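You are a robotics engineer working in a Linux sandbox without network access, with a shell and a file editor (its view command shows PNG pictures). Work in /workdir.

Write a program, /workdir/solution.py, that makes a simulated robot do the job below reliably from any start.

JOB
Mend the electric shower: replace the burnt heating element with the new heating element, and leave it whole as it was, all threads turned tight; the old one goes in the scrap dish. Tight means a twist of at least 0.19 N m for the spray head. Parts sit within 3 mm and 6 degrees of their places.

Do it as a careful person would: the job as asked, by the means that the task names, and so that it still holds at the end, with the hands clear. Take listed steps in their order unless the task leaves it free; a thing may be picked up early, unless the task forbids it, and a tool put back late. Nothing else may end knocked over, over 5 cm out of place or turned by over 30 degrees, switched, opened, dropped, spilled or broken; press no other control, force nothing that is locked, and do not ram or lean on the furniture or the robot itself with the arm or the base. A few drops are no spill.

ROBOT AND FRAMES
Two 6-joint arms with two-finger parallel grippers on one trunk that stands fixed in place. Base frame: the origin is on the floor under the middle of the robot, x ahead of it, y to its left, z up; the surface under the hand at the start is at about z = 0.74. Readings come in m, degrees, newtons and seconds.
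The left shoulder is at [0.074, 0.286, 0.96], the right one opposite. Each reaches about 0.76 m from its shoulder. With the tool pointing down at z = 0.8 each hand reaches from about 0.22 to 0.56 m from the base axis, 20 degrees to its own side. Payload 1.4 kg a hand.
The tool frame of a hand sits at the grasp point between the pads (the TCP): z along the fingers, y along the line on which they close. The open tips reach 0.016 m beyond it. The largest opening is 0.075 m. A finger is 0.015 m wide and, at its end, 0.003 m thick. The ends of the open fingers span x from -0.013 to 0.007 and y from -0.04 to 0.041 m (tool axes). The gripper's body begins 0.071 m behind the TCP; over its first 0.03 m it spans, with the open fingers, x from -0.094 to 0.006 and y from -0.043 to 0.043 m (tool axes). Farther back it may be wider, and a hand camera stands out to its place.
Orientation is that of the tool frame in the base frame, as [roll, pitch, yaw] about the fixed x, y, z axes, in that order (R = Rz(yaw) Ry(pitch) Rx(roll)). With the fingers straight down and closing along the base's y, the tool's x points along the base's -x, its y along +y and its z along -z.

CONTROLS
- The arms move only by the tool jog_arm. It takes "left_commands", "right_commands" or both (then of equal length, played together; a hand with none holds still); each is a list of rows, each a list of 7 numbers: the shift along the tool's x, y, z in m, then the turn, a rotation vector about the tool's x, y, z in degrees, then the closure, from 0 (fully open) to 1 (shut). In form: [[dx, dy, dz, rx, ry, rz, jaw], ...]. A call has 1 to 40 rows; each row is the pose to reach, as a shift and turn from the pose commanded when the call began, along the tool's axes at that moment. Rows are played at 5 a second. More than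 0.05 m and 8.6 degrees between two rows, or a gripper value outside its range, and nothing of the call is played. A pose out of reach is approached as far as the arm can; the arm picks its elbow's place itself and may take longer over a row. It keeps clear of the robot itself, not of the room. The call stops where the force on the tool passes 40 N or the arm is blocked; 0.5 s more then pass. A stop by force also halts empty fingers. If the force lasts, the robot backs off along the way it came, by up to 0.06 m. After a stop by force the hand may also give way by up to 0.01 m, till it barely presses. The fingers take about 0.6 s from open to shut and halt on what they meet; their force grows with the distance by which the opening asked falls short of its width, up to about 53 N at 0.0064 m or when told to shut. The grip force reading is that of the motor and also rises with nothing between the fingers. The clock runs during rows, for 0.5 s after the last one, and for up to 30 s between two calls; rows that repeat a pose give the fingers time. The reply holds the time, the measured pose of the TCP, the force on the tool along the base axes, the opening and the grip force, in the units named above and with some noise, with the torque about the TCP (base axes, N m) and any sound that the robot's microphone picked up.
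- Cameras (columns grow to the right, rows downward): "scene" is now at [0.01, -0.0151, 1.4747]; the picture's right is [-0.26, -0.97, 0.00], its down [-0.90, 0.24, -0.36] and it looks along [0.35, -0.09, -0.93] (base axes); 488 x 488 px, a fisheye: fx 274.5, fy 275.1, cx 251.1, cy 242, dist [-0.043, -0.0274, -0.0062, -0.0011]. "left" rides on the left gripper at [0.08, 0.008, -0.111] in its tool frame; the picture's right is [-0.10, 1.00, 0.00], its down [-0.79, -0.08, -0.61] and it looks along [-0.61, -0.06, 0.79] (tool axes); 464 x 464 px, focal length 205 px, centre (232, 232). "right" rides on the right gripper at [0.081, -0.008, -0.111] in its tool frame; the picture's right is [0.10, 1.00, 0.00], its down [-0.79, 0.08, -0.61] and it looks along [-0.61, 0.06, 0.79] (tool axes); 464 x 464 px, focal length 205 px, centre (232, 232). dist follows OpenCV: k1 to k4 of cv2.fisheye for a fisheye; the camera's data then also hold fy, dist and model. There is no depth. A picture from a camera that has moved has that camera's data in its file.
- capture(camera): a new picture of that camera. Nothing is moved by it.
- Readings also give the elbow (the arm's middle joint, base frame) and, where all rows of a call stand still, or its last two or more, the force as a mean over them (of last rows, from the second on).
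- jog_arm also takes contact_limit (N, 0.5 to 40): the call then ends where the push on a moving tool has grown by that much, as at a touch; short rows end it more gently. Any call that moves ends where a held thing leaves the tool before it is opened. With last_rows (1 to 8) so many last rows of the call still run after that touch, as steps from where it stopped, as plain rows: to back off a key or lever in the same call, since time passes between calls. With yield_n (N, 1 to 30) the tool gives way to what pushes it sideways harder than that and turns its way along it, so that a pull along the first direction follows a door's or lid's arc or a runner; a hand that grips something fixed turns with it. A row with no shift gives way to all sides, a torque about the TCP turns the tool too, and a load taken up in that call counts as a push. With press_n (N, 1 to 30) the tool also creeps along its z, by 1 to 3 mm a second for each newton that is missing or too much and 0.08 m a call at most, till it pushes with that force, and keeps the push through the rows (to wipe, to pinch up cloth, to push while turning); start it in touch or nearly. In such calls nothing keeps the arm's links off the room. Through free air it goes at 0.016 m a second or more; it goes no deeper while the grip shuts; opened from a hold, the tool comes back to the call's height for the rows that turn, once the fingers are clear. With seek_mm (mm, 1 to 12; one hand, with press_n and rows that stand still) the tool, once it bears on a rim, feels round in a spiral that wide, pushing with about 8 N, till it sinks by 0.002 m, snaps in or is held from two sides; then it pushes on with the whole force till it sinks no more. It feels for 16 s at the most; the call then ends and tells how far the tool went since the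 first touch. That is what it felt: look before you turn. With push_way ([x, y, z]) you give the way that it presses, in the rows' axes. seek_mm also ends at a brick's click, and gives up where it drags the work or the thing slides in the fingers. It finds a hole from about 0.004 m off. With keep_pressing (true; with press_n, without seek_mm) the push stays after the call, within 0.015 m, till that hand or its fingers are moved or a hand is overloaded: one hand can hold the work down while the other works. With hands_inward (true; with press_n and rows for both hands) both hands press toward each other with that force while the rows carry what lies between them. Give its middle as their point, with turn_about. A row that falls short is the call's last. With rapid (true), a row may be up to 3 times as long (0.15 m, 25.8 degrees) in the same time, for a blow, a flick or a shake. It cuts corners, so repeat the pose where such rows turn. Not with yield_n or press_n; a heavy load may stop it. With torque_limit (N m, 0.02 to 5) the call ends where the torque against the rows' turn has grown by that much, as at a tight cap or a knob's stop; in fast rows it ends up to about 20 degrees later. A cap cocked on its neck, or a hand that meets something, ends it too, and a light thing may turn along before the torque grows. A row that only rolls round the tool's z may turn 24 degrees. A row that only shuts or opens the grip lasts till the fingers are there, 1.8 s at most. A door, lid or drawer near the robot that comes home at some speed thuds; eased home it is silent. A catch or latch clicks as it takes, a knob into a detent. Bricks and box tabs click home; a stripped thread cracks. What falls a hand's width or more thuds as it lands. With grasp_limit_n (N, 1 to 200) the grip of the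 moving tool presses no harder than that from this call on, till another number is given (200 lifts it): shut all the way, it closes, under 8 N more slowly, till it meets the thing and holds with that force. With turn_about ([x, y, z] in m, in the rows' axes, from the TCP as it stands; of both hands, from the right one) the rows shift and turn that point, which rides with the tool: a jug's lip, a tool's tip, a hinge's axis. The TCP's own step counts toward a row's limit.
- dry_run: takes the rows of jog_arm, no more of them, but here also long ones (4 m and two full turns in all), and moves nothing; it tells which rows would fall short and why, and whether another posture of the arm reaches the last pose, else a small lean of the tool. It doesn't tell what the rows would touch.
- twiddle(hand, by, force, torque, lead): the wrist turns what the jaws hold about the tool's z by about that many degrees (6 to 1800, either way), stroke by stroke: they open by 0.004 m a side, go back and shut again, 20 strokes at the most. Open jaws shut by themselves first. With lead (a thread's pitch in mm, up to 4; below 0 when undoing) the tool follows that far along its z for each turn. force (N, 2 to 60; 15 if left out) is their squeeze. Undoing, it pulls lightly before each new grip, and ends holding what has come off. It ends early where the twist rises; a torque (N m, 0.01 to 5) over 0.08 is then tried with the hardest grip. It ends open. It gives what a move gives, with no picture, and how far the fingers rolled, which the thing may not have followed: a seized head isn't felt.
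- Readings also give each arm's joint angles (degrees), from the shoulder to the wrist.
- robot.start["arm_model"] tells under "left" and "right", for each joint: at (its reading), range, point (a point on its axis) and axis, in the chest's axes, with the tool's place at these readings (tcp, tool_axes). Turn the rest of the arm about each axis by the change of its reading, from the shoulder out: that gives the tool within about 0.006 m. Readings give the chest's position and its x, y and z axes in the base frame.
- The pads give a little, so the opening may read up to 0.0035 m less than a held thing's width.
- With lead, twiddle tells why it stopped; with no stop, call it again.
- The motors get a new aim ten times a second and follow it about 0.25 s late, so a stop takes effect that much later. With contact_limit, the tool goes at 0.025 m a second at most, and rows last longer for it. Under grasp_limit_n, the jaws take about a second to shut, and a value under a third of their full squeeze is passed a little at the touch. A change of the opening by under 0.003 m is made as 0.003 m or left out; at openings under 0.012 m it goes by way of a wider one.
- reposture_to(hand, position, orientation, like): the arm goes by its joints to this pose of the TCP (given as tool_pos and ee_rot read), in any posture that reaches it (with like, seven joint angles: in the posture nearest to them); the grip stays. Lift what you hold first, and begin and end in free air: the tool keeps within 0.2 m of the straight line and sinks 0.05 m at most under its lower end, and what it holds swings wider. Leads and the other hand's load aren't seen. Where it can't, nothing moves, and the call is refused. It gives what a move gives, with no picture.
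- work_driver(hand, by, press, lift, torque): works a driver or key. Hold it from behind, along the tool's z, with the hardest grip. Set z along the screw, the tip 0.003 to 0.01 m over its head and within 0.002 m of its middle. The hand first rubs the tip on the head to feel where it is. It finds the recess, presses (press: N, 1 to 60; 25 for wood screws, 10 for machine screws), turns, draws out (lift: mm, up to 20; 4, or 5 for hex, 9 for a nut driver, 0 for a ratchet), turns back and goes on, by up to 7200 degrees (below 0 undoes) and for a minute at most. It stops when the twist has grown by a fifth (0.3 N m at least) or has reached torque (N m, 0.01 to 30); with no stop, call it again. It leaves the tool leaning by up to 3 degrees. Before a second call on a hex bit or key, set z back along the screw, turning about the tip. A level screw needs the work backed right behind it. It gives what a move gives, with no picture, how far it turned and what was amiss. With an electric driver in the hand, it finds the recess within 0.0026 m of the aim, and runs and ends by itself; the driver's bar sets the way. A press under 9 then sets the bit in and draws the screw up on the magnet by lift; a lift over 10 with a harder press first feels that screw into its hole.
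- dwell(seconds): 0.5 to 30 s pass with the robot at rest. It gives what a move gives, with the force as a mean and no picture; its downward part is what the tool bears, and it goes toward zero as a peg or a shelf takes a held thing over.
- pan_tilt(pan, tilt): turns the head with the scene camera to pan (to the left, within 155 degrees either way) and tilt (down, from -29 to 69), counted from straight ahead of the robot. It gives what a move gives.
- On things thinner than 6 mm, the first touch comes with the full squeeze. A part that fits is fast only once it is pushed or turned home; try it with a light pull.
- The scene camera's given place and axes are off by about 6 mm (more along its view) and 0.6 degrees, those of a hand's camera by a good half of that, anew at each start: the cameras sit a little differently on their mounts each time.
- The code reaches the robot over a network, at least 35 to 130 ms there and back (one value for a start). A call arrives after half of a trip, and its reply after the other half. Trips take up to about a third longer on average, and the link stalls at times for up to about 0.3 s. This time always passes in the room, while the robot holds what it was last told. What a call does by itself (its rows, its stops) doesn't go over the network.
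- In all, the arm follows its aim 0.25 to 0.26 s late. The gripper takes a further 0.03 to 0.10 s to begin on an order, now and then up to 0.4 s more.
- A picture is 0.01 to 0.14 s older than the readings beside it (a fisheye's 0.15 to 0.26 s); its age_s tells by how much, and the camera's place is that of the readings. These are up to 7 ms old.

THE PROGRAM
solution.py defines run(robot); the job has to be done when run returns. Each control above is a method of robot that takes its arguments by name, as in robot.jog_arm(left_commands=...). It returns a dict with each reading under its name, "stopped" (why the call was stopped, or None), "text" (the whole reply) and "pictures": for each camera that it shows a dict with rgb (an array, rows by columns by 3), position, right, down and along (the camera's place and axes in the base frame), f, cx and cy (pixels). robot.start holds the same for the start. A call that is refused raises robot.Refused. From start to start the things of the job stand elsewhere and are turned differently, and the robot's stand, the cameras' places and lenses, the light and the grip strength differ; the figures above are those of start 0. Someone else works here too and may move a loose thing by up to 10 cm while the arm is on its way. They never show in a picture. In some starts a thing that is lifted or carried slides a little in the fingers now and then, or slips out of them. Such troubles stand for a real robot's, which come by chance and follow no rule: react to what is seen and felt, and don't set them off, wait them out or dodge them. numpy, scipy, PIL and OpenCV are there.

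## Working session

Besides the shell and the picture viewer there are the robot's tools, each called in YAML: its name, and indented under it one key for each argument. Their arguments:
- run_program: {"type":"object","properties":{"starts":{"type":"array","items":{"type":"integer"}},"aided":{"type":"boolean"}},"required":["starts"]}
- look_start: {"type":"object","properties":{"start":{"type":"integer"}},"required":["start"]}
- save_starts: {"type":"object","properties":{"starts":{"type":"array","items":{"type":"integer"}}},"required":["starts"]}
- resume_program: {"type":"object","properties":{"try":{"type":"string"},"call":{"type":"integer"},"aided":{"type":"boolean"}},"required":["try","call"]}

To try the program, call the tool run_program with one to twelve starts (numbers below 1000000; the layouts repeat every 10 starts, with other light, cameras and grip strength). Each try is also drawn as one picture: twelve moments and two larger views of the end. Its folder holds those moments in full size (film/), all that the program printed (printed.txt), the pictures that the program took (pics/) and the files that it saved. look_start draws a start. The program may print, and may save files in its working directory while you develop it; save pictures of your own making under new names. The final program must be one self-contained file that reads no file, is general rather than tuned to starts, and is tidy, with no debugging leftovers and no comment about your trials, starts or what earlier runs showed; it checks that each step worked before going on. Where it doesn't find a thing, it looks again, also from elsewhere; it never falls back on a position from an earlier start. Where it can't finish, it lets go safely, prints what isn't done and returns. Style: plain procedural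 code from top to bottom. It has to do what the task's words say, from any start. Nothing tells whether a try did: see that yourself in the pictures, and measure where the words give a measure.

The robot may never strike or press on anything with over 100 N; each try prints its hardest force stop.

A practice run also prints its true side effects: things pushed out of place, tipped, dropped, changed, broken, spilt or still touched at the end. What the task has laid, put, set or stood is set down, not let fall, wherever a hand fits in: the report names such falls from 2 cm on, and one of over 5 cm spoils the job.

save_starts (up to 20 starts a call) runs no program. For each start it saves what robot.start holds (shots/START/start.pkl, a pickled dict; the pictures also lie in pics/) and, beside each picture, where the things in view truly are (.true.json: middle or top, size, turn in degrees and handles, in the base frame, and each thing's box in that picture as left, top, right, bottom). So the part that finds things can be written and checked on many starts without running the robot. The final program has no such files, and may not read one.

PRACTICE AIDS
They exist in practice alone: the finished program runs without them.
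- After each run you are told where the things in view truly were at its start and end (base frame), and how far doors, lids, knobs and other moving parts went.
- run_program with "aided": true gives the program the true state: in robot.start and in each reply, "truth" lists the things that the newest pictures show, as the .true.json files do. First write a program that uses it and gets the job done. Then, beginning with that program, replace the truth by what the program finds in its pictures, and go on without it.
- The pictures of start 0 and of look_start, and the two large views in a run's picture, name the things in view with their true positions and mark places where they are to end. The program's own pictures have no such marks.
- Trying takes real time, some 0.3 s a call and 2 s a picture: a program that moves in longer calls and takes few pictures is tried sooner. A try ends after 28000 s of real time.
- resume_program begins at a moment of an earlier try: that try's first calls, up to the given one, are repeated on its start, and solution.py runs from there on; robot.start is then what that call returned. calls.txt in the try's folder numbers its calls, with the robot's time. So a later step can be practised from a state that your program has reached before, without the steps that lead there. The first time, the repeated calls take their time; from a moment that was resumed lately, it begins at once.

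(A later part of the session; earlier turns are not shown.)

```bash
cd /workdir && cat src/b_vision.py
```

```text
# ---------------------------------------------------------------- drawings of the things

# Colours are logarithms against the table: brightness, red over blue, green over the two.
MIX = np.array([[1 / 3, 1 / 3, 1 / 3], [1, 0, -1], [-0.5, 1, -0.5]], np.float32)
WOOD, WHITE, WALL, SHADE = (0, 0, 0), (0.44, -0.25, 0), (0.08, -0.22, 0), (-0.18, -0.22, 0)
GREY, SLATE, BLUE, NAVY = (0, -0.3, 0), (-0.6, -0.3, 0), (-0.08, -1.03, 0), (-0.5, -0.6, 0)
ORANGE, RUST, COIL = (-0.15, 0.78, -0.12), (-0.7, 1.0, -0.12), (-0.45, 0, 0)
BLACK, BRASS, ROOM = (-1.2, -0.15, 0), (-0.1, 0.9, 0.3), (np.nan, -0.22, 0)  # the room may be light or dark


def lathe(start, *steps, at=np.eye(4), outlined=True):
    """Solid of revolution from a start (radius, height) by steps (radius, height, colour)."""
    profile = np.array([start] + [step[:2] for step in steps], float) / 1000
    profile[:, 1] += 1e-6 * np.arange(len(profile))
    return dict(profile=profile, colours=np.array([step[2] for step in steps], float), at=at, outlined=outlined)


def placed(shape, T):
    return [dict(solid, at=T @ solid['at']) for solid in shape]


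def element_shape(top, side, coil):
    return [lathe((0, 7), (12.2, 7, side), (12.2, 14, side), (11.5, 14, side), (11.5, 35.6, coil),
                  (12.2, 35.6, side), (12.2, 49, side), (0, 49, top))]


PIN_PLACES = [pose((x, 0, 0)) for x in (-0.006, 0.006)]
PIPE = lathe((13, 54), (13, 102.5, WALL), (14.4, 102.5, WALL), (14.4, 114.6, WALL), (8, 114.6, SHADE), (0, 114.6, BLACK),
             at=pose((0, 0, 0.0276)) @ turn('y', 90))
BODY = [lathe((46, 0), (53.6, 13.4, WOOD), (56, 44, WALL), (53.3, 44, WALL), (53.3, 60, WALL), (49.5, 60, WHITE),
              (49.5, 24.8, SHADE), (19.5, 24.8, SHADE), (19.5, 31.1, SLATE), (17.1, 31.1, WALL), (17.1, 24.8, SLATE),
              (0, 24.8, SLATE)),
        PIPE, lathe((10.5, 25), (10.5, 32.8, BRASS), (0, 32.8, BRASS), outlined=False)]
BODY += [lathe((2.3, 33), (0, 33, BLACK), at=at) for at in PIN_PLACES]
PIPE_GRIP, PIPE_WIDTH = (0.084, 0, 0.0276), 0.026

# seat: height of the part's foot in the shower; entry: how much higher it rests when it misses the seat;
# grip: height on the part where the pads hold it; width: its width there.
HEAD = dict(name='spray head', seat=0.046, entry=0.014, grip=0.0625, width=0.058, lean=0, radius=0.058, height=0.072, colour=WHITE,
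            shape=[lathe((0, 0), (58, 0, SHADE), (58.1, 17, WALL), (54.9, 46.8, WALL), (29.1, 52.8, WHITE),
                         (29.1, 70, SHADE), (0, 72, WHITE))])
BAFFLE = dict(name='baffle plate', seat=0.075, entry=0.006, grip=0.020, width=0.022, lean=10, radius=0.040, height=0.025, colour=GREY,
              shape=[lathe((0, 6), (40, 6, SLATE), (40, 9, GREY), (10.9, 9.4, GREY), (10.9, 25, SLATE), (0, 25, GREY))])
CHAMBER = dict(name='heating chamber', seat=0.025, entry=0.006, grip=0.042, width=0.049, lean=10, radius=0.025, height=0.056, colour=BLUE,
               shape=[lathe((0, 0), (24, 0, NAVY), (24, 53, NAVY), (25, 53, NAVY), (25, 56, NAVY), (0, 56, BLUE))])
BURNT = dict(name='burnt element', seat=0.026, entry=0.007, grip=0.0425, width=0.0245, lean=10, radius=0.0122, height=0.049, colour=BLACK,
             shape=element_shape(BLACK, BLACK, BLACK))
NEW = dict(BURNT, name='new element', colour=ORANGE, shape=element_shape(ORANGE, RUST, COIL))


def shower_shape():
    """The shower with the parts that are in it now."""
    return BODY + [solid for part in JOB['fitted']
                   for solid in placed(part['shape'], pose(UP * (part['seat'] + JOB['loose'] * (part is HEAD))))]


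def finger_lines(side, width):
    """Outer edge, tip and inner edge of one finger as the hand's camera sees them, in the tool frame."""
    outer = [(5.7, 3.3, 13), (5.8, 6.9, -9), (5.8, 14.4, -28), (5.9, 22, -46)]
    lines = outer, [(3.7, 0.8, 18.3), (3.7, 1.6, 18.3)], [(-34.2, 0, -25), (-10.6, 0, 10)]
    return [(np.array(line) / 1000 + (0, width / 2, 0)) * (1, side, 1) for line in lines]


# ---------------------------------------------------------------- pictures

SIZE = 464
PIXELS = np.stack(np.meshgrid(np.arange(SIZE), np.arange(SIZE)), axis=-1).astype(float)


def project(cam, points):
    X = (points - cam['at'][:3, 3]) @ cam['at'][:3, :3]
    return X[..., :2] / np.maximum(X[..., 2:], 1e-3) * cam['f'] + cam['centre']


def rays(cam, pixels):
    ahead = np.ones(pixels.shape[:-1] + (1,))
    return unit(np.concatenate([(pixels - cam['centre']) / cam['f'], ahead], axis=-1) @ cam['at'][:3, :3].T)


def at_height(cam, pixels, z):
    eye, ways = cam['at'][:3, 3], rays(cam, pixels)
    return eye + ways * (z - eye[2]) / np.minimum(ways[..., 2:], -1e-3)


def sample(image, pixels):
    flat = pixels.reshape(-1, 2).astype(np.float32)
    grid = np.vstack([flat, np.zeros((-len(flat) % 1024, 2), np.float32)]).reshape(-1, 1024, 2)
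    values = cv2.remap(image, grid, None, cv2.INTER_LINEAR, borderMode=cv2.BORDER_REPLICATE)
    return values.reshape((-1,) + image.shape[2:])[:len(flat)].reshape(pixels.shape[:-1] + image.shape[2:])


def camera(name, at=None):
    picture = JOB['robot'].capture(camera=name)['pictures'][name]
    if at is None:
        axes = np.array([picture['right'], picture['down'], picture['along']]).T
        at = pose(picture['position'], Rotation.from_matrix(axes).as_matrix())
    return dict(at=at, f=picture['f'], centre=np.array([picture['cx'], picture['cy']]) - 0.5, data=picture,
                image=cv2.GaussianBlur(picture['rgb'].astype(np.float32), (0, 0), 0.6) + 12,
                hidden=np.zeros((SIZE, SIZE), np.uint8))


def look(hand):
    """Picture of a hand's camera, with the fingers of both hands marked as hiding things."""
    cam = camera(hand, tool(hand) @ ARMS[hand]['mount'])
    for owner, arm in ARMS.items():
        for side in (1, -1) if owner == hand or arm['part'] is None else ():
            y = arm['width'] / 2
            root = np.array([(x, y + out, -0.07) for x in (0.006, -0.045) for out in (0, 0.025)]) * (1, side, 1)
            outer, tip, inner = finger_lines(side, arm['width'])
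            for corners in ((outer[:2], tip, inner), (outer[1:], inner[:1], root)):
                points = apply(tool(owner), np.vstack(corners))
                if apply(inverse(cam['at']), points)[:, 2].min() > 0.01:
                    cv2.fillConvexPoly(cam['hidden'], cv2.convexHull(project(cam, points).round().astype(np.int32)), 1)
    cam['hidden'][int(project(cam, apply(tool(hand), (-0.094, 0, -0.071)))[1]):] = 1
    cam['hidden'] = cv2.dilate(cam['hidden'], np.ones((3, 3)))
    return cam


def overview():
    """Scene picture redrawn as if its camera looked straight down."""
    fisheye = camera('scene')
    data, (cx, cy) = fisheye['data'], fisheye['centre']
    cam = dict(fisheye, at=pose(fisheye['at'][:3, 3]) @ turn('xz', (180, -90)), f=320.0, centre=np.array([232.0, 420.0]))
    ways = rays(cam, PIXELS) @ fisheye['at'][:3, :3]
    lens = np.array([[data['f'], 0, cx], [0, data['fy'], cy], [0, 0, 1]])
    pixels = cv2.fisheye.projectPoints(ways.reshape(-1, 1, 3), np.zeros(3), np.zeros(3), lens, np.array(data['dist'], float))[0]
    cam['image'] = sample(fisheye['image'], pixels.reshape(SIZE, SIZE, 2))
    return with_colours(cam)


def with_colours(cam):
    ground, colours = at_height(cam, PIXELS, TABLE_Z), np.log(cam['image']) @ MIX.T
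    table = (np.abs(ground[..., 0] - 0.45) < 0.28) & (np.abs(ground[..., 1]) < 0.52) & (cam['hidden'] == 0)
    return dict(cam, table=table, colours=colours - np.median(colours[table], axis=0))


# ---------------------------------------------------------------- fitting outlines

def cast(shape, eye, ways):
    """Distance and colour of what each ray from the eye meets first."""
    depth = np.full(len(ways), np.inf)
    colour = np.where(ways[:, 2:] < (TABLE_Z - eye[2]) / np.hypot(0.55, TABLE_Z - eye[2]), WOOD, ROOM)
    for solid in shape:
        start, v = apply(inverse(solid['at']), eye), ways @ solid['at'][:3, :3]
        (r0, z0), (r1, z1) = solid['profile'][:-1].T[:, :, None], solid['profile'][1:].T[:, :, None]
        slope, ahead = (r1 - r0) / (z1 - z0), -(v @ start)
        o = start + ahead[:, None] * v
        radius, growth = r0 + slope * (o[:, 2] - z0), slope * v[:, 2]
        a = v[:, 0] ** 2 + v[:, 1] ** 2 - growth ** 2
        b = o[:, 0] * v[:, 0] + o[:, 1] * v[:, 1] - radius * growth
        c = o[:, 0] ** 2 + o[:, 1] ** 2 - radius ** 2
        with np.errstate(invalid='ignore', divide='ignore'):
            for sign in (-1, 1):
                t = (-b + sign * np.sqrt(b * b - a * c)) / a
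                z = o[:, 2] + t * v[:, 2]
                t = np.where(((z - z0) * (z - z1) <= 0) & (t + ahead > 0), t + ahead, np.inf)
                nearer = t.min(axis=0) < depth
                depth[nearer], colour[nearer] = t.min(axis=0)[nearer], solid['colours'][t.argmin(axis=0)[nearer]]
    return depth, colour


def contour(solid, eye, spacing=0.003):
    """Points and directions along a solid's rims and along its sides as seen from the eye."""
    e, profile, points, ways = apply(inverse(solid['at']), eye), solid['profile'], [], []
    for r, z in profile[profile[:, 0] > 0]:
        a = np.linspace(0, 2 * np.pi, int(2 * np.pi * np.sqrt(r * 0.05) / spacing) + 1, endpoint=False)
        points.append(np.c_[r * np.cos(a), r * np.sin(a), z + 0 * a])
        ways.append(np.c_[-np.sin(a), np.cos(a), 0 * a])
    for (r0, z0), (r1, z1) in zip(profile, profile[1:]):
        cosine = (r0 + (r1 - r0) / (z1 - z0) * (e[2] - z0)) / (np.hypot(e[0], e[1]) + 1e-9)
        if abs(z1 - z0) > 0.001 and abs(cosine) < 0.99:
            count = int(np.hypot(r1 - r0, z1 - z0) / (0.5 * spacing)) + 1
            for a in np.arctan2(e[1], e[0]) + np.arccos(cosine) * np.array([1, -1]):
                foot, top = (np.array([r * np.cos(a), r * np.sin(a), z]) for r, z in ((r0, z0), (r1, z1)))
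                points.append(np.linspace(foot, top, 2 * count + 1)[1::2])
                ways.append(np.tile(top - foot, (count, 1)))
    return apply(solid['at'], np.vstack(points)), np.vstack(ways) @ solid['at'][:3, :3].T


def across(cam, points, ways):
    pixels = project(cam, points)
    return pixels, unit(project(cam, points + 1e-4 * unit(ways)) - pixels)[:, ::-1] * (-1, 1)


def outline(cam, shape, behind=(), all_of_it=False):
    """Visible outline of a shape: points, pixels, normals and the colour step to expect across it."""
    eye, scene = cam['at'][:3, 3], list(shape) + list(behind)
    points, ways = (np.vstack(x) for x in zip(*(contour(solid, eye) for solid in shape if solid['outlined'])))
    pixels, normals = across(cam, points, ways)
    beside = [rays(cam, pixels + side * normals) for side in (-0.7, 0.7)]
    depth, colour = cast(scene, eye, np.vstack(beside + [unit(points - eye)]))
    before, after, _ = np.split(colour, 3)
    steps = np.nan_to_num(after - before)
    seen = (np.linalg.norm(steps, axis=1) > 0.1) & ((pixels > 3) & (pixels < SIZE - 4)).all(axis=1)
    seen &= np.split(depth, 3)[2] > np.linalg.norm(points - eye, axis=1) - 0.002
    if not all_of_it:
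        seen &= sample(cam['hidden'], pixels) == 0
    return points[seen], pixels[seen], normals[seen], unit(steps)[seen]


def find_edges(cam, edges, reach, faint):
    """How far from each outline pixel the picture has the expected step, how surely, and how that moves with the point."""
    points, pixels, normals, steps = edges
    s = np.arange(-np.ceil(2.2 * reach) - 1.5, np.ceil(2.2 * reach) + 1.6, 0.5)
    line, along = pixels[:, None] + s[:, None] * normals[:, None], (normals[:, ::-1] * (1, -1))[:, None]
    values = sample(cam['image'], np.stack([line - along, line, line + along])).mean(axis=0)
    change = (values[:, 2:] - values[:, :-2]) / values.mean(axis=1, keepdims=True) @ MIX.T
    match = (change * steps[:, None]).sum(axis=2)
    a, b, c = match[:, :-2], match[:, 1:-1], match[:, 2:]
    offsets = s[2:-2] + np.clip(0.25 * (a - c) / np.minimum(a - 2 * b + c, -1e-9), -0.5, 0.5)
    weights = np.where((b > a) & (b >= c) & (b > 0), b ** 2 / (b ** 2 + faint ** 2), 0) * np.exp(-0.5 * (offsets / reach) ** 2)
    best = np.arange(len(pixels)), weights.argmax(axis=1)
    X = apply(inverse(cam['at']), points)
    slopes = np.c_[normals, -(normals * X[:, :2]).sum(axis=1) / X[:, 2]] * cam['f'] / X[:, 2:]
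    return offsets[best], weights[best], slopes @ cam['at'][:3, :3].T


def align(views, guess, spread, reaches=(4, 3, 3, 2, 2, 1.5, 1, 1), faint=0.04):
    """Pose at which the edges that views(pose) expects lie on those of the pictures, and the share of them found.

    spread tells how far the guess may be off: along x, y, z in mm, then about x, y, z in degrees.
    """
    T, prior = guess, 1 / np.r_[np.array(spread[:3]) / 1000, np.radians(spread[3:])] ** 2
    for reach in reaches:
        pairs = views(T)
        points = np.vstack([edges[0] for _, edges in pairs])
        if len(points) < 15:
            return T, 0.0
        offsets, weights, slopes = (np.concatenate(x) for x in zip(*(find_edges(*pair, reach, faint) for pair in pairs)))
        J, change = np.c_[slopes, np.cross(points - T[:3, 3], slopes)], np.zeros(6)
        for _ in range(4):
            w = weights / (reach ** 2 + ((offsets - J @ change) / 0.6) ** 2)
            change = np.linalg.solve(J.T * w @ J + np.diag(prior), J.T @ (w * offsets) + prior * gap(T, guess))
        T = nudged(T, change)
    return T, float(weights.mean())


def fit(cam, shape, guess, spread, behind=(), **how):
    return align(lambda T: [(cam, outline(cam, placed(shape, T), behind))], guess, spread, **how)


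def search(cam, shape, guesses, spread, behind=(), window=20, scales=(1.0,)):
    """Slide the outline over the picture around each guess and fit it at the best places."""
    if 'gradient' not in cam:
        small = cv2.pyrDown(np.log(cam['image']) @ MIX.T)
        gradient = np.dstack([cv2.Sobel(small, cv2.CV_32F, 1, 0), cv2.Sobel(small, cv2.CV_32F, 0, 1)]) / 8
        gradient /= np.sqrt((gradient ** 2).sum(axis=2, keepdims=True) + 0.05 ** 2)
        cam['gradient'] = np.pad(gradient * (1 - cam['hidden'][::2, ::2, None]), ((60, 60), (60, 60), (0, 0)))
    eye, found = cam['at'][:3, 3], []
    for guess in guesses:
        for scale in scales:
            place = eye + (guess[:3, 3] - eye) * scale
            _, pixels, normals, steps = outline(cam, placed(shape, pose(place, guess[:3, :3])), behind, all_of_it=True)
            votes = np.zeros((2 * window + 1,) * 2, np.float32)
            for (u, v), edge in zip(np.round(pixels / 2).astype(int) + 60, np.c_[steps * normals[:, :1], steps * normals[:, 1:]]):
                votes += cam['gradient'][v - window:v + window + 1, u - window:u + window + 1] @ edge.astype(np.float32)
            peaks = np.argwhere(votes == cv2.dilate(votes, np.ones((5, 5))))
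            for v, u in peaks[np.argsort(-votes[tuple(peaks.T)])[:3]]:
                way = rays(cam, project(cam, place) + 2 * (np.array([u, v]) - window))
                weighted = way / np.square(spread[:3])
                moved = eye + way * (weighted @ (place - eye)) / (weighted @ way)
                found.append((votes[v, u] / (len(pixels) + 20), pose(moved, guess[:3, :3])))
    found.sort(key=lambda entry: -entry[0])
    starts = guesses[:1] + [T for _, T in found[:4 + len(guesses) // 3]]
    return max((fit(cam, shape, T, spread, behind) for T in starts), key=lambda result: result[1])


# ---------------------------------------------------------------- calibration

def calibrate_camera(hand):
    """Find how the camera sits on its mount from where it sees the hand's own fingers."""
    shots = []
    for opening in (0.025, OPEN):
        jaws(hand, opening)
        shots.append((camera(hand, MOUNT[hand]), ARMS[hand]['width']))

    def finger_edges(cam, width, T):
        points, ways = [], []
        for side in (1, -1):
            for line, count in zip(finger_lines(side, width), (14, 4, 25)):
                for a, b in zip(line, line[1:]):
                    points.append(np.linspace(a, b, 2 * count + 1)[1::2])
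                    ways.append(np.tile((a - b) * side, (count, 1)))
        points = apply(T, np.vstack(points))
        return (points, *across(cam, points, np.vstack(ways)), np.tile([1.0, 0, 0], (len(points), 1)))

    T, share = align(lambda T: [(cam, finger_edges(cam, width, T)) for cam, width in shots], np.eye(4),
                     (3, 3, 3, 0.25, 0.25, 0.25), reaches=(10, 10, 8, 6, 4, 3, 2, 1.5, 1, 1), faint=0.15)
    require(share > 0.4, f'the {hand} camera does not see its fingers clearly')
    ARMS[hand]['mount'] = inverse(T) @ MOUNT[hand]


def calibrate_joints(hand, views, shower, doubt):
    """Joint offsets under which all views (joint angles, shower in the tool frame) show one upright shower."""
    yaw, noise = bearing(shower[:3, 0]), np.r_[[0.0015] * 3, np.radians([0.5, 0.5, 1.0])]

    def standing(x):
        return upright(np.r_[shower[:2, 3] + x[6:8], TABLE_Z], yaw + x[8])

    def misses(x):
        seen = [gap(standing(x), forward(hand, angles + x[:6])[0] @ relative) / noise for angles, relative in views]
        return np.concatenate(seen + [x[:6] / np.radians(3), x[6:8] / doubt, x[8:] / (500 * doubt)])

    x = least_squares(misses, np.zeros(9), x_scale=[0.05] * 6 + [0.01, 0.01, 3]).x
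    arm = ARMS[hand]
    arm['offset'] = x[:6]
    arm['aim'] = forward(hand, solve(hand, arm['sent'], arm['angles'])[0] + arm['offset'])[0]
    return standing(x)
```

```bash
cd /workdir && cat src/c_find.py src/d_handle.py
```

```text
# ---------------------------------------------------------------- finding things

FOUND = 0.45                             # share of an outline that has to be found in the picture
ANYWHERE = (30, 30, 20, 5, 5, 10)        # doubts about a pose, in mm and degrees
ON_TABLE = (20, 20, 2, 0.7, 0.7, 10)
SHOWER_DOUBT = (15, 15, 4, 3, 3, 8)
IN_FINGERS = (3, 3, 2, 3, 3, 0.1)


def red_area(cam):
    colours = cv2.GaussianBlur(cam['colours'], (0, 0), 1.5)
    return cv2.morphologyEx(((colours[..., 2] < -0.17) & (colours[..., 1] > 0.15)).astype(np.uint8),
                            cv2.MORPH_OPEN, np.ones((11, 11))) > 0


def spots_like(cam, part, z, count=3):
    """Places in the overview that have the part's colour and size, the likeliest first."""
    alike = np.exp(-(((cam['colours'] - part['colour']) / (0.5, 0.1 + 0.5 * abs(part['colour'][1]), 0.2)) ** 2).sum(axis=2))
    alike *= cv2.dilate(red_area(cam).astype(np.uint8), np.ones((9, 9))) == 0
    blur = 0.6 * part['radius'] * cam['f'] / (cam['at'][2, 3] - z)
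    score = (cv2.GaussianBlur(alike, (0, 0), blur) - cv2.GaussianBlur(alike, (0, 0), 2.5 * blur)) * cam['table']
    peaks = np.argwhere((score == cv2.dilate(score, np.ones((25, 25)))) & (score > 0.04))
    peaks = peaks[np.argsort(-score[tuple(peaks.T)])[:count]]
    return [at_height(cam, PIXELS[v, u], z) for v, u in peaks]


def survey(*hands):
    """Move hands out of the way and note from above what stands on the table."""
    rest(*hands)
    cam = overview()
    warm = cv2.morphologyEx((cam['colours'][..., 1] > 0.13).astype(np.uint8), cv2.MORPH_OPEN, np.ones((2, 2))) > 0
    JOB['clutter'] = at_height(cam, PIXELS[warm & cam['table']], TABLE_Z + 0.01)[:, :2]
    see_dish(cam)
    return cam


def spot_shower(cam):
    """Pose of the shower in the overview: first its round body, then the way its pipe points."""
    shape, eye = [solid for solid in shower_shape() if solid is not PIPE], cam['at'][:3, 3]
    fits = [search(cam, shape, [upright(np.r_[spot[:2], TABLE_Z])], (20, 20, 3, 0.3, 0.3, 0.1), window=8)
            for spot in spots_like(cam, HEAD, TABLE_Z + 0.07)]
    T, share = max(fits, key=lambda result: result[1], default=(None, 0))
    require(share > 0.4, 'the shower is not to be seen')

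    def paleness(yaw):
        points = apply(upright(T[:3, 3], yaw), [(x, y, 0.03) for x in (0.07, 0.085, 0.1, 0.11) for y in (-0.01, 0, 0.01)])
        hidden = np.isfinite(cast(placed(shape, T), eye, unit(points - eye))[0])
        return np.where(hidden, 0.08, np.minimum(0.2, -sample(cam['colours'], project(cam, points))[:, 1])).mean()

    return upright(T[:3, 3], max(range(0, 360, 3), key=paleness))


def see_shower(hand, cam=None, behind=()):
    """Measure the shower's pose anew with a hand's camera."""
    guesses = [JOB['shower'] @ turn('z', yaw) for yaw in (0, -6, 6)]
    T, share = search(cam or look(hand), shower_shape(), guesses, SHOWER_DOUBT, behind, window=14)
    require(share > FOUND, f'the {hand} hand does not see the shower where it was')
    JOB['shower'] = T
    return T


def see_held(hand, part, cam=None, behind=()):
    """Check that the part is still between the fingers and measure how it sits there."""
    arm = ARMS[hand]
    require(abs(arm['width'] - part['width']) < 0.006, f'the {part["name"]} has slipped out of the fingers')
    T, share = search(cam or look(hand), part['shape'], [tool(hand) @ arm['held']], IN_FINGERS, behind, window=6)
    require(share > FOUND, f'the {part["name"]} is not to be seen between the fingers')
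    arm['held'] = inverse(tool(hand)) @ T
    return T


def free_spot(near, radius, suits, avoid=()):
    """The place closest to a wanted one that has room around it and suits the arms."""
    grid = np.array([(x, y) for x in np.arange(-0.3, 0.3, 0.01) for y in np.arange(-0.3, 0.3, 0.01)]) + near[:2]
    grid = grid[(grid[:, 0] > 0.17 + radius) & (grid[:, 0] < 0.62) & (np.abs(grid[:, 1]) < 0.46)]
    room = np.full(len(grid), 1.0)
    for centre, size in [(point, 0) for point in JOB['clutter'][::3]] + list(avoid):
        room = np.minimum(room, np.linalg.norm(grid - centre[:2], axis=1) - size)
    cost = np.linalg.norm(grid - near[:2], axis=1) + 20 * np.maximum(0, radius - room)
    for spot in grid[np.argsort(cost)[:600]]:
        if suits(np.r_[spot, TABLE_Z]):
            return np.r_[spot, TABLE_Z]
    raise RuntimeError('there is no free place within reach')


def see_loose(hand, part, guesses, window=10):
    """Pose of a loose part near one of the guesses."""
    T, share = search(look(hand), part['shape'], guesses, ON_TABLE, window=window)
    require(share > FOUND, f'the {part["name"]} is not where it was')
    return T


def ways_to_rest(part, place):
    """Poses in which a part may stand or lie with its middle over a place."""
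    middle = np.r_[place[:2], TABLE_Z]
    ways = [upright(middle + UP * (0.007 if part is NEW else 0))]
    if part['radius'] < part['height'] / 2:
        ways += [pose(middle + UP * part['radius']) @ turn('yz', (90, yaw)) @ pose(-UP * part['height'] / 2)
                 for yaw in range(0, 360, 20)]
    return ways


def nearer_hand(place):
    return 'left' if place[1] > 0.03 else 'right'


def locate(part):
    """Pose of a loose part: each place that has its colour from above is looked at from close by."""
    for spot in spots_like(survey('left', 'right'), part, TABLE_Z + 0.025):
        if length(spot[:2] - JOB['shower'][:2, 3]) < 0.05:
            continue
        hand = nearer_hand(spot)
        rest(OTHER[hand])
        travel(hand, within_reach(hand, pointing(spot + UP * 0.11, facing(hand, spot), 15)), HIGH)
        T, share = search(look(hand), part['shape'], ways_to_rest(part, spot), ON_TABLE, window=22)
        if share > FOUND:
            return T
    raise RuntimeError(f'the {part["name"]} is not to be found')


def see_dish(cam):
    """Note the middle of the dish, where both its foot and its rim look red; tells whether all of it was seen."""
    grid = np.stack(np.meshgrid(np.arange(0.15, 0.75, 0.003), np.arange(-0.5, 0.55, 0.003), [TABLE_Z]), axis=-1)[:, :, 0]
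    red = np.pad(red_area(cam)[1:-1, 1:-1], 1).astype(np.uint8)
    inside = sample(red, project(cam, grid + UP * 0.003)) & sample(red, project(cam, grid + UP * 0.022))
    count, labels, sizes, _ = cv2.connectedComponentsWithStats(inside)
    if count < 2 or sizes[1:, cv2.CC_STAT_AREA].max() < 400:
        return False
    middle, sides, _ = cv2.minAreaRect(grid[labels == 1 + sizes[1:, cv2.CC_STAT_AREA].argmax()][:, :2].astype(np.float32))
    JOB['dish'] = np.r_[middle, TABLE_Z + 0.004]
    say('   dish', JOB['dish'] * 1000, np.array(sides) * 1000)
    return min(sides) > 0.075 and max(sides) > 0.105


# ---------------------------------------------------------------- handling loose parts

HIGH = TABLE_Z + 0.18                            # the open fingers clear the whole shower at this height
MEETING = np.array([0.45, 0.0, TABLE_Z + 0.12])  # where the hands pass a part or show it to each other
TOWARD = {'left': 90, 'right': -90}              # headings from there to the arms' sides
SIDE_GRIP = 0.014                                # height on a lying part where it is taken across
BULGES = [(0.08, 0, -0.111), (-0.07, 0, -0.1), (0, 0, -0.1)]  # camera and body of the gripper


def grasp(part, T, heading, lean=None):
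    """Tool pose that holds an upright part by its top."""
    return T @ pointing(UP * part['grip'], heading - bearing(T[:3, 0]), part['lean'] if lean is None else lean)


def side_grasp(T, lean, heading=0):
    """Tool pose that holds a lying part across its foot; the heading is counted from the way its top points."""
    return pointing(apply(T, UP * SIDE_GRIP), bearing(T[:3, 2]) + heading, lean + 90 - tilt(T))


def heading_of(T):
    return bearing(T[:3, 1]) - 90


def opening_for(part):
    return min(OPEN, part['width'] + 0.024)


def obstacles():
    """Place, radius and height of what stands tall on the table."""
    shower = JOB['shower']
    things = [(shower[:3, 3], 0.058, top_of_shower()), (apply(shower, PIPE_GRIP), 0.035, 0.045)]
    return things + [(JOB['places'][part['name']][:3, 3], part['radius'], part['height'])
                     for part in (HEAD, BAFFLE, CHAMBER) if part['name'] in JOB['places']]


def top_of_shower():
    return max([0.06] + [part['seat'] + part['height'] for part in JOB['fitted']])


def roomy(T):
    return all(length(point[:2] - place[:2]) > radius + 0.05 or point[2] > TABLE_Z + height + 0.035
               for point in apply(T, BULGES) for place, radius, height in obstacles())


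def close_on(hand, part, T):
    grip(hand, part['width'], part['name'])
    ARMS[hand].update(part=part, held=inverse(tool(hand)) @ T)


def holder_of(part):
    return next((hand for hand in OTHER if ARMS[hand]['part'] is part), None)


def by_its_top(hand):
    return ARMS[hand]['held'][2, 2] < -0.6


def let_go(hand):
    jaws(hand, opening_for(ARMS[hand]['part']))
    ARMS[hand]['part'] = None


def choose_hold(hand, part, T):
    """The best grip that is to be had on a loose part, as a function from the part's pose to the tool's."""
    if tilt(T) < 30:
        holds = [partial(grasp, part, heading=facing(hand, T[:3, 3]), lean=part['lean'] + more) for more in (0, 10, 20, 30)]
    else:
        holds = [partial(side_grasp, lean=lean, heading=heading) for heading in (0, 180) for lean in (30, 20, 10, 0)]
    for margin in (8, 4):
        for hold in holds:
            if reachable(hand, hold(T), raised(hold(T), 0.04), margin=margin) and roomy(hold(T)):
                return hold
    raise RuntimeError(f'the {part["name"]} is out of reach')


def pick_up(part):
    """Take a loose part with the nearer hand and lift it a little."""
    T = JOB['places'].pop(part['name']) if part['name'] in JOB['places'] else locate(part)
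    hand = nearer_hand(T[:3, 3])
    hold = choose_hold(hand, part, T)
    jaws(hand, opening_for(part))
    travel(hand, raised(hold(T), 0.04), HIGH - 0.04)
    T = see_loose(hand, part, [T])
    move(hand, settle(hand, raised(hold(T), 0.016)) @ hold(T))
    close_on(hand, part, T)
    move(hand, raised(ARMS[hand]['aim'], 0.035), step=0.015)
    see_held(hand, part)


def lowest(part, T):
    """Height of the lowest point of a part in a pose."""
    return T[2, 3] + min(0, T[2, 2] * part['height']) - part['radius'] * np.hypot(T[0, 2], T[1, 2])


def carry(hand, T):
    """Bring the held part to a pose, no higher than it takes to pass over what stands on the way."""
    part, held = ARMS[hand]['part'], ARMS[hand]['held']
    now, floor = ARMS[hand]['aim'] @ held, TABLE_Z + 0.035
    line = np.linspace(now[:2, 3], T[:2, 3], 30)
    for place, radius, height in obstacles():
        if np.linalg.norm(line - place[:2], axis=1).min() < radius + part['radius'] + 0.03:
            floor = max(floor, TABLE_Z + height + 0.012)
    stations = [within_reach(hand, raised(end, floor - lowest(part, end)) @ inverse(held))
                for end in (now, T) if lowest(part, end) < floor]
    move(hand, *stations, T @ inverse(held), step=0.02)


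def set_down(hand, T):
    """Carry the held part to a pose on the table, put it down and take the hand away."""
    part = ARMS[hand]['part']
    carry(hand, raised(T, 0.015))
    see_held(hand, part)
    goal = T @ inverse(ARMS[hand]['held'])
    move(hand, raised(goal, 0.01), raised(goal, -0.004), step=0.005)
    let_go(hand)
    move(hand, raised(goal, 0.04))
    JOB['places'][part['name']] = T


def spot_for(part, near, suits):
    shower = JOB['shower']
    avoid = [(place, radius + 0.015) for place, radius, _ in obstacles()]
    avoid += [(apply(shower, (x, 0, 0)), 0.11) for x in (0.12, 0.22)]
    return free_spot(np.array(near), part['radius'] + 0.04, suits, avoid)


def park():
    """Stand the part that has come off on a free place of the table."""
    part, held = ARMS['right']['part'], ARMS['right']['held']

    def standing(place):
        return upright(place, facing('right', place) - heading_of(inverse(held)))

    def suits(place):
        return reachable('right', *(raised(standing(place), rise) @ inverse(held) for rise in (0, 0.08)))

    set_down('right', standing(spot_for(part, (0.26, -0.25), suits)))


def turn_round(hand):
    """Lay a part that is held the wrong way round down again, so that it can be taken the right way."""
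    part, held = ARMS[hand]['part'], ARMS[hand]['held']
    now = ARMS[hand]['aim'] @ held
    side = np.sign(wrapped(bearing(now[:3, 2]) - facing(hand, now[:3, 3])))

    def laid(place):
        swing = facing(hand, place) + side * 75 - bearing(now[:3, 2])
        return pose(place + UP * part['radius']) @ turn('z', swing) @ pose(axes=now[:3, :3]) @ pose(-UP * SIDE_GRIP)

    def suits(place):
        holds = laid(place) @ inverse(held), side_grasp(laid(place), 10)
        return nearer_hand(place) == hand and reachable(hand, *holds) and all(roomy(T) for T in holds)

    set_down(hand, laid(spot_for(part, (0.45, REST[hand][1] / 2), suits)))


def top_grasp(part, T):
    """Tool pose that holds a slanting part by its top, the camera underneath."""
    return pointing(apply(T, UP * part['grip']), bearing(T[:3, 2]) + 180, tilt(T) + part['lean'])


def see_offered(hand, giver, cam, behind=()):
    """Pose of the part in the other hand as this hand's camera sees it."""
    arm = ARMS[giver]
    T, share = search(cam, arm['part']['shape'], [tool(giver) @ arm['held']], (8, 8, 8, 1.5, 1.5, 1), behind,
                      window=16, scales=(0.85, 1.0, 1.15, 1.3))
    require(share > FOUND, f'the {hand} hand does not see the {arm["part"]["name"]}')
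    return T


def hand_over(giver):
    """Pass a part that is held across to the other hand, which takes it by its top."""
    taker, part, held = OTHER[giver], ARMS[giver]['part'], ARMS[giver]['held']
    offered = pose(MEETING) @ turn('yz', (60, TOWARD[taker])) @ pose(-UP * SIDE_GRIP)
    carry(giver, side_grasp(offered, np.degrees(np.arcsin(held[2, 2]))) @ held)
    jaws(taker, opening_for(part))
    travel(taker, top_grasp(part, see_held(giver, part)) @ pose((0, 0, -0.035)), HIGH - 0.04)
    T = see_offered(taker, giver, look(taker))
    goal = top_grasp(part, T)
    move(taker, settle(taker, goal @ pose((0, 0, -0.016)), way=-goal[:3, 2]) @ goal)
    close_on(taker, part, T)
    let_go(giver)
    move(giver, ARMS[giver]['aim'] @ pose((0, 0, -0.06)))
    say('   held before', gap(np.eye(4), ARMS[taker]['held'] @ pose(UP * part['grip']))[:3] * 1000)
    see_held(taker, part)
    say('   held after', gap(np.eye(4), ARMS[taker]['held'] @ pose(UP * part['grip']))[:3] * 1000)


def measure_pins(hand):
    """Point the held element's foot at the other hand's camera to learn how its pins are turned."""
    arm, other = ARMS[hand], OTHER[hand]
    shown = pose(MEETING + UP * 0.05) @ turn('yz', (78, TOWARD[hand]))
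    carry(hand, top_grasp(NEW, shown) @ arm['held'])
    shown = see_held(hand, NEW)
    spot = ARMS[other]['mount'][:3, 3] + (-0.018, 0, 0.078)
    stand = pointing(shown[:3, 3], bearing(shown[:3, 2]), 167 - tilt(shown)) @ pose(PAD - spot)
    jaws(other, OPEN)
    move(other, stand @ pose((0, 0, -0.06)), stand)
    cam = look(other)
    T = see_offered(other, hand, cam)
    brass = cv2.GaussianBlur(np.log(cam['image'][..., 1] / cam['image'][..., 0]), (0, 0), 3)
    yaws = np.arange(0, 180, 0.5)
    tips = np.array([[(T @ turn('z', yaw) @ pin @ pose(UP * 0.002))[:3, 3] for pin in PIN_PLACES] for yaw in yaws])
    glow = sample(brass, project(cam, tips))
    best = glow.sum(axis=1).argmax()
    say('   pins', yaws[best], glow[best] * 100, np.median(glow) * 100)
    shot(cam, [lathe((0, 0), (1.6, 0, BRASS), (1.6, 0.1, BRASS), at=at) for at in PIN_PLACES], T @ turn('z', yaws[best]), 0, [], 'pins')
    require(glow[best].min() - np.median(glow) > 0.04, 'the pins of the new element are not to be seen')
    arm['held'] = arm['held'] @ turn('z', bearing((inverse(shown) @ T)[:3, 0]) + yaws[best])
    move(other, stand @ pose((0, 0, -0.06)))
    rest(other)


def fetch(part):
    """Get a loose part into a hand that holds it by its top, and tell which hand that is."""
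    for _ in range(6):
        hand = holder_of(part)
        if hand is None:
            pick_up(part)
        elif by_its_top(hand):
            return hand
        elif ARMS[hand]['held'][0, 2] < 0:
            hand_over(hand)
        else:
            turn_round(hand)
    raise RuntimeError(f'the {part["name"]} cannot be taken the right way round')
```

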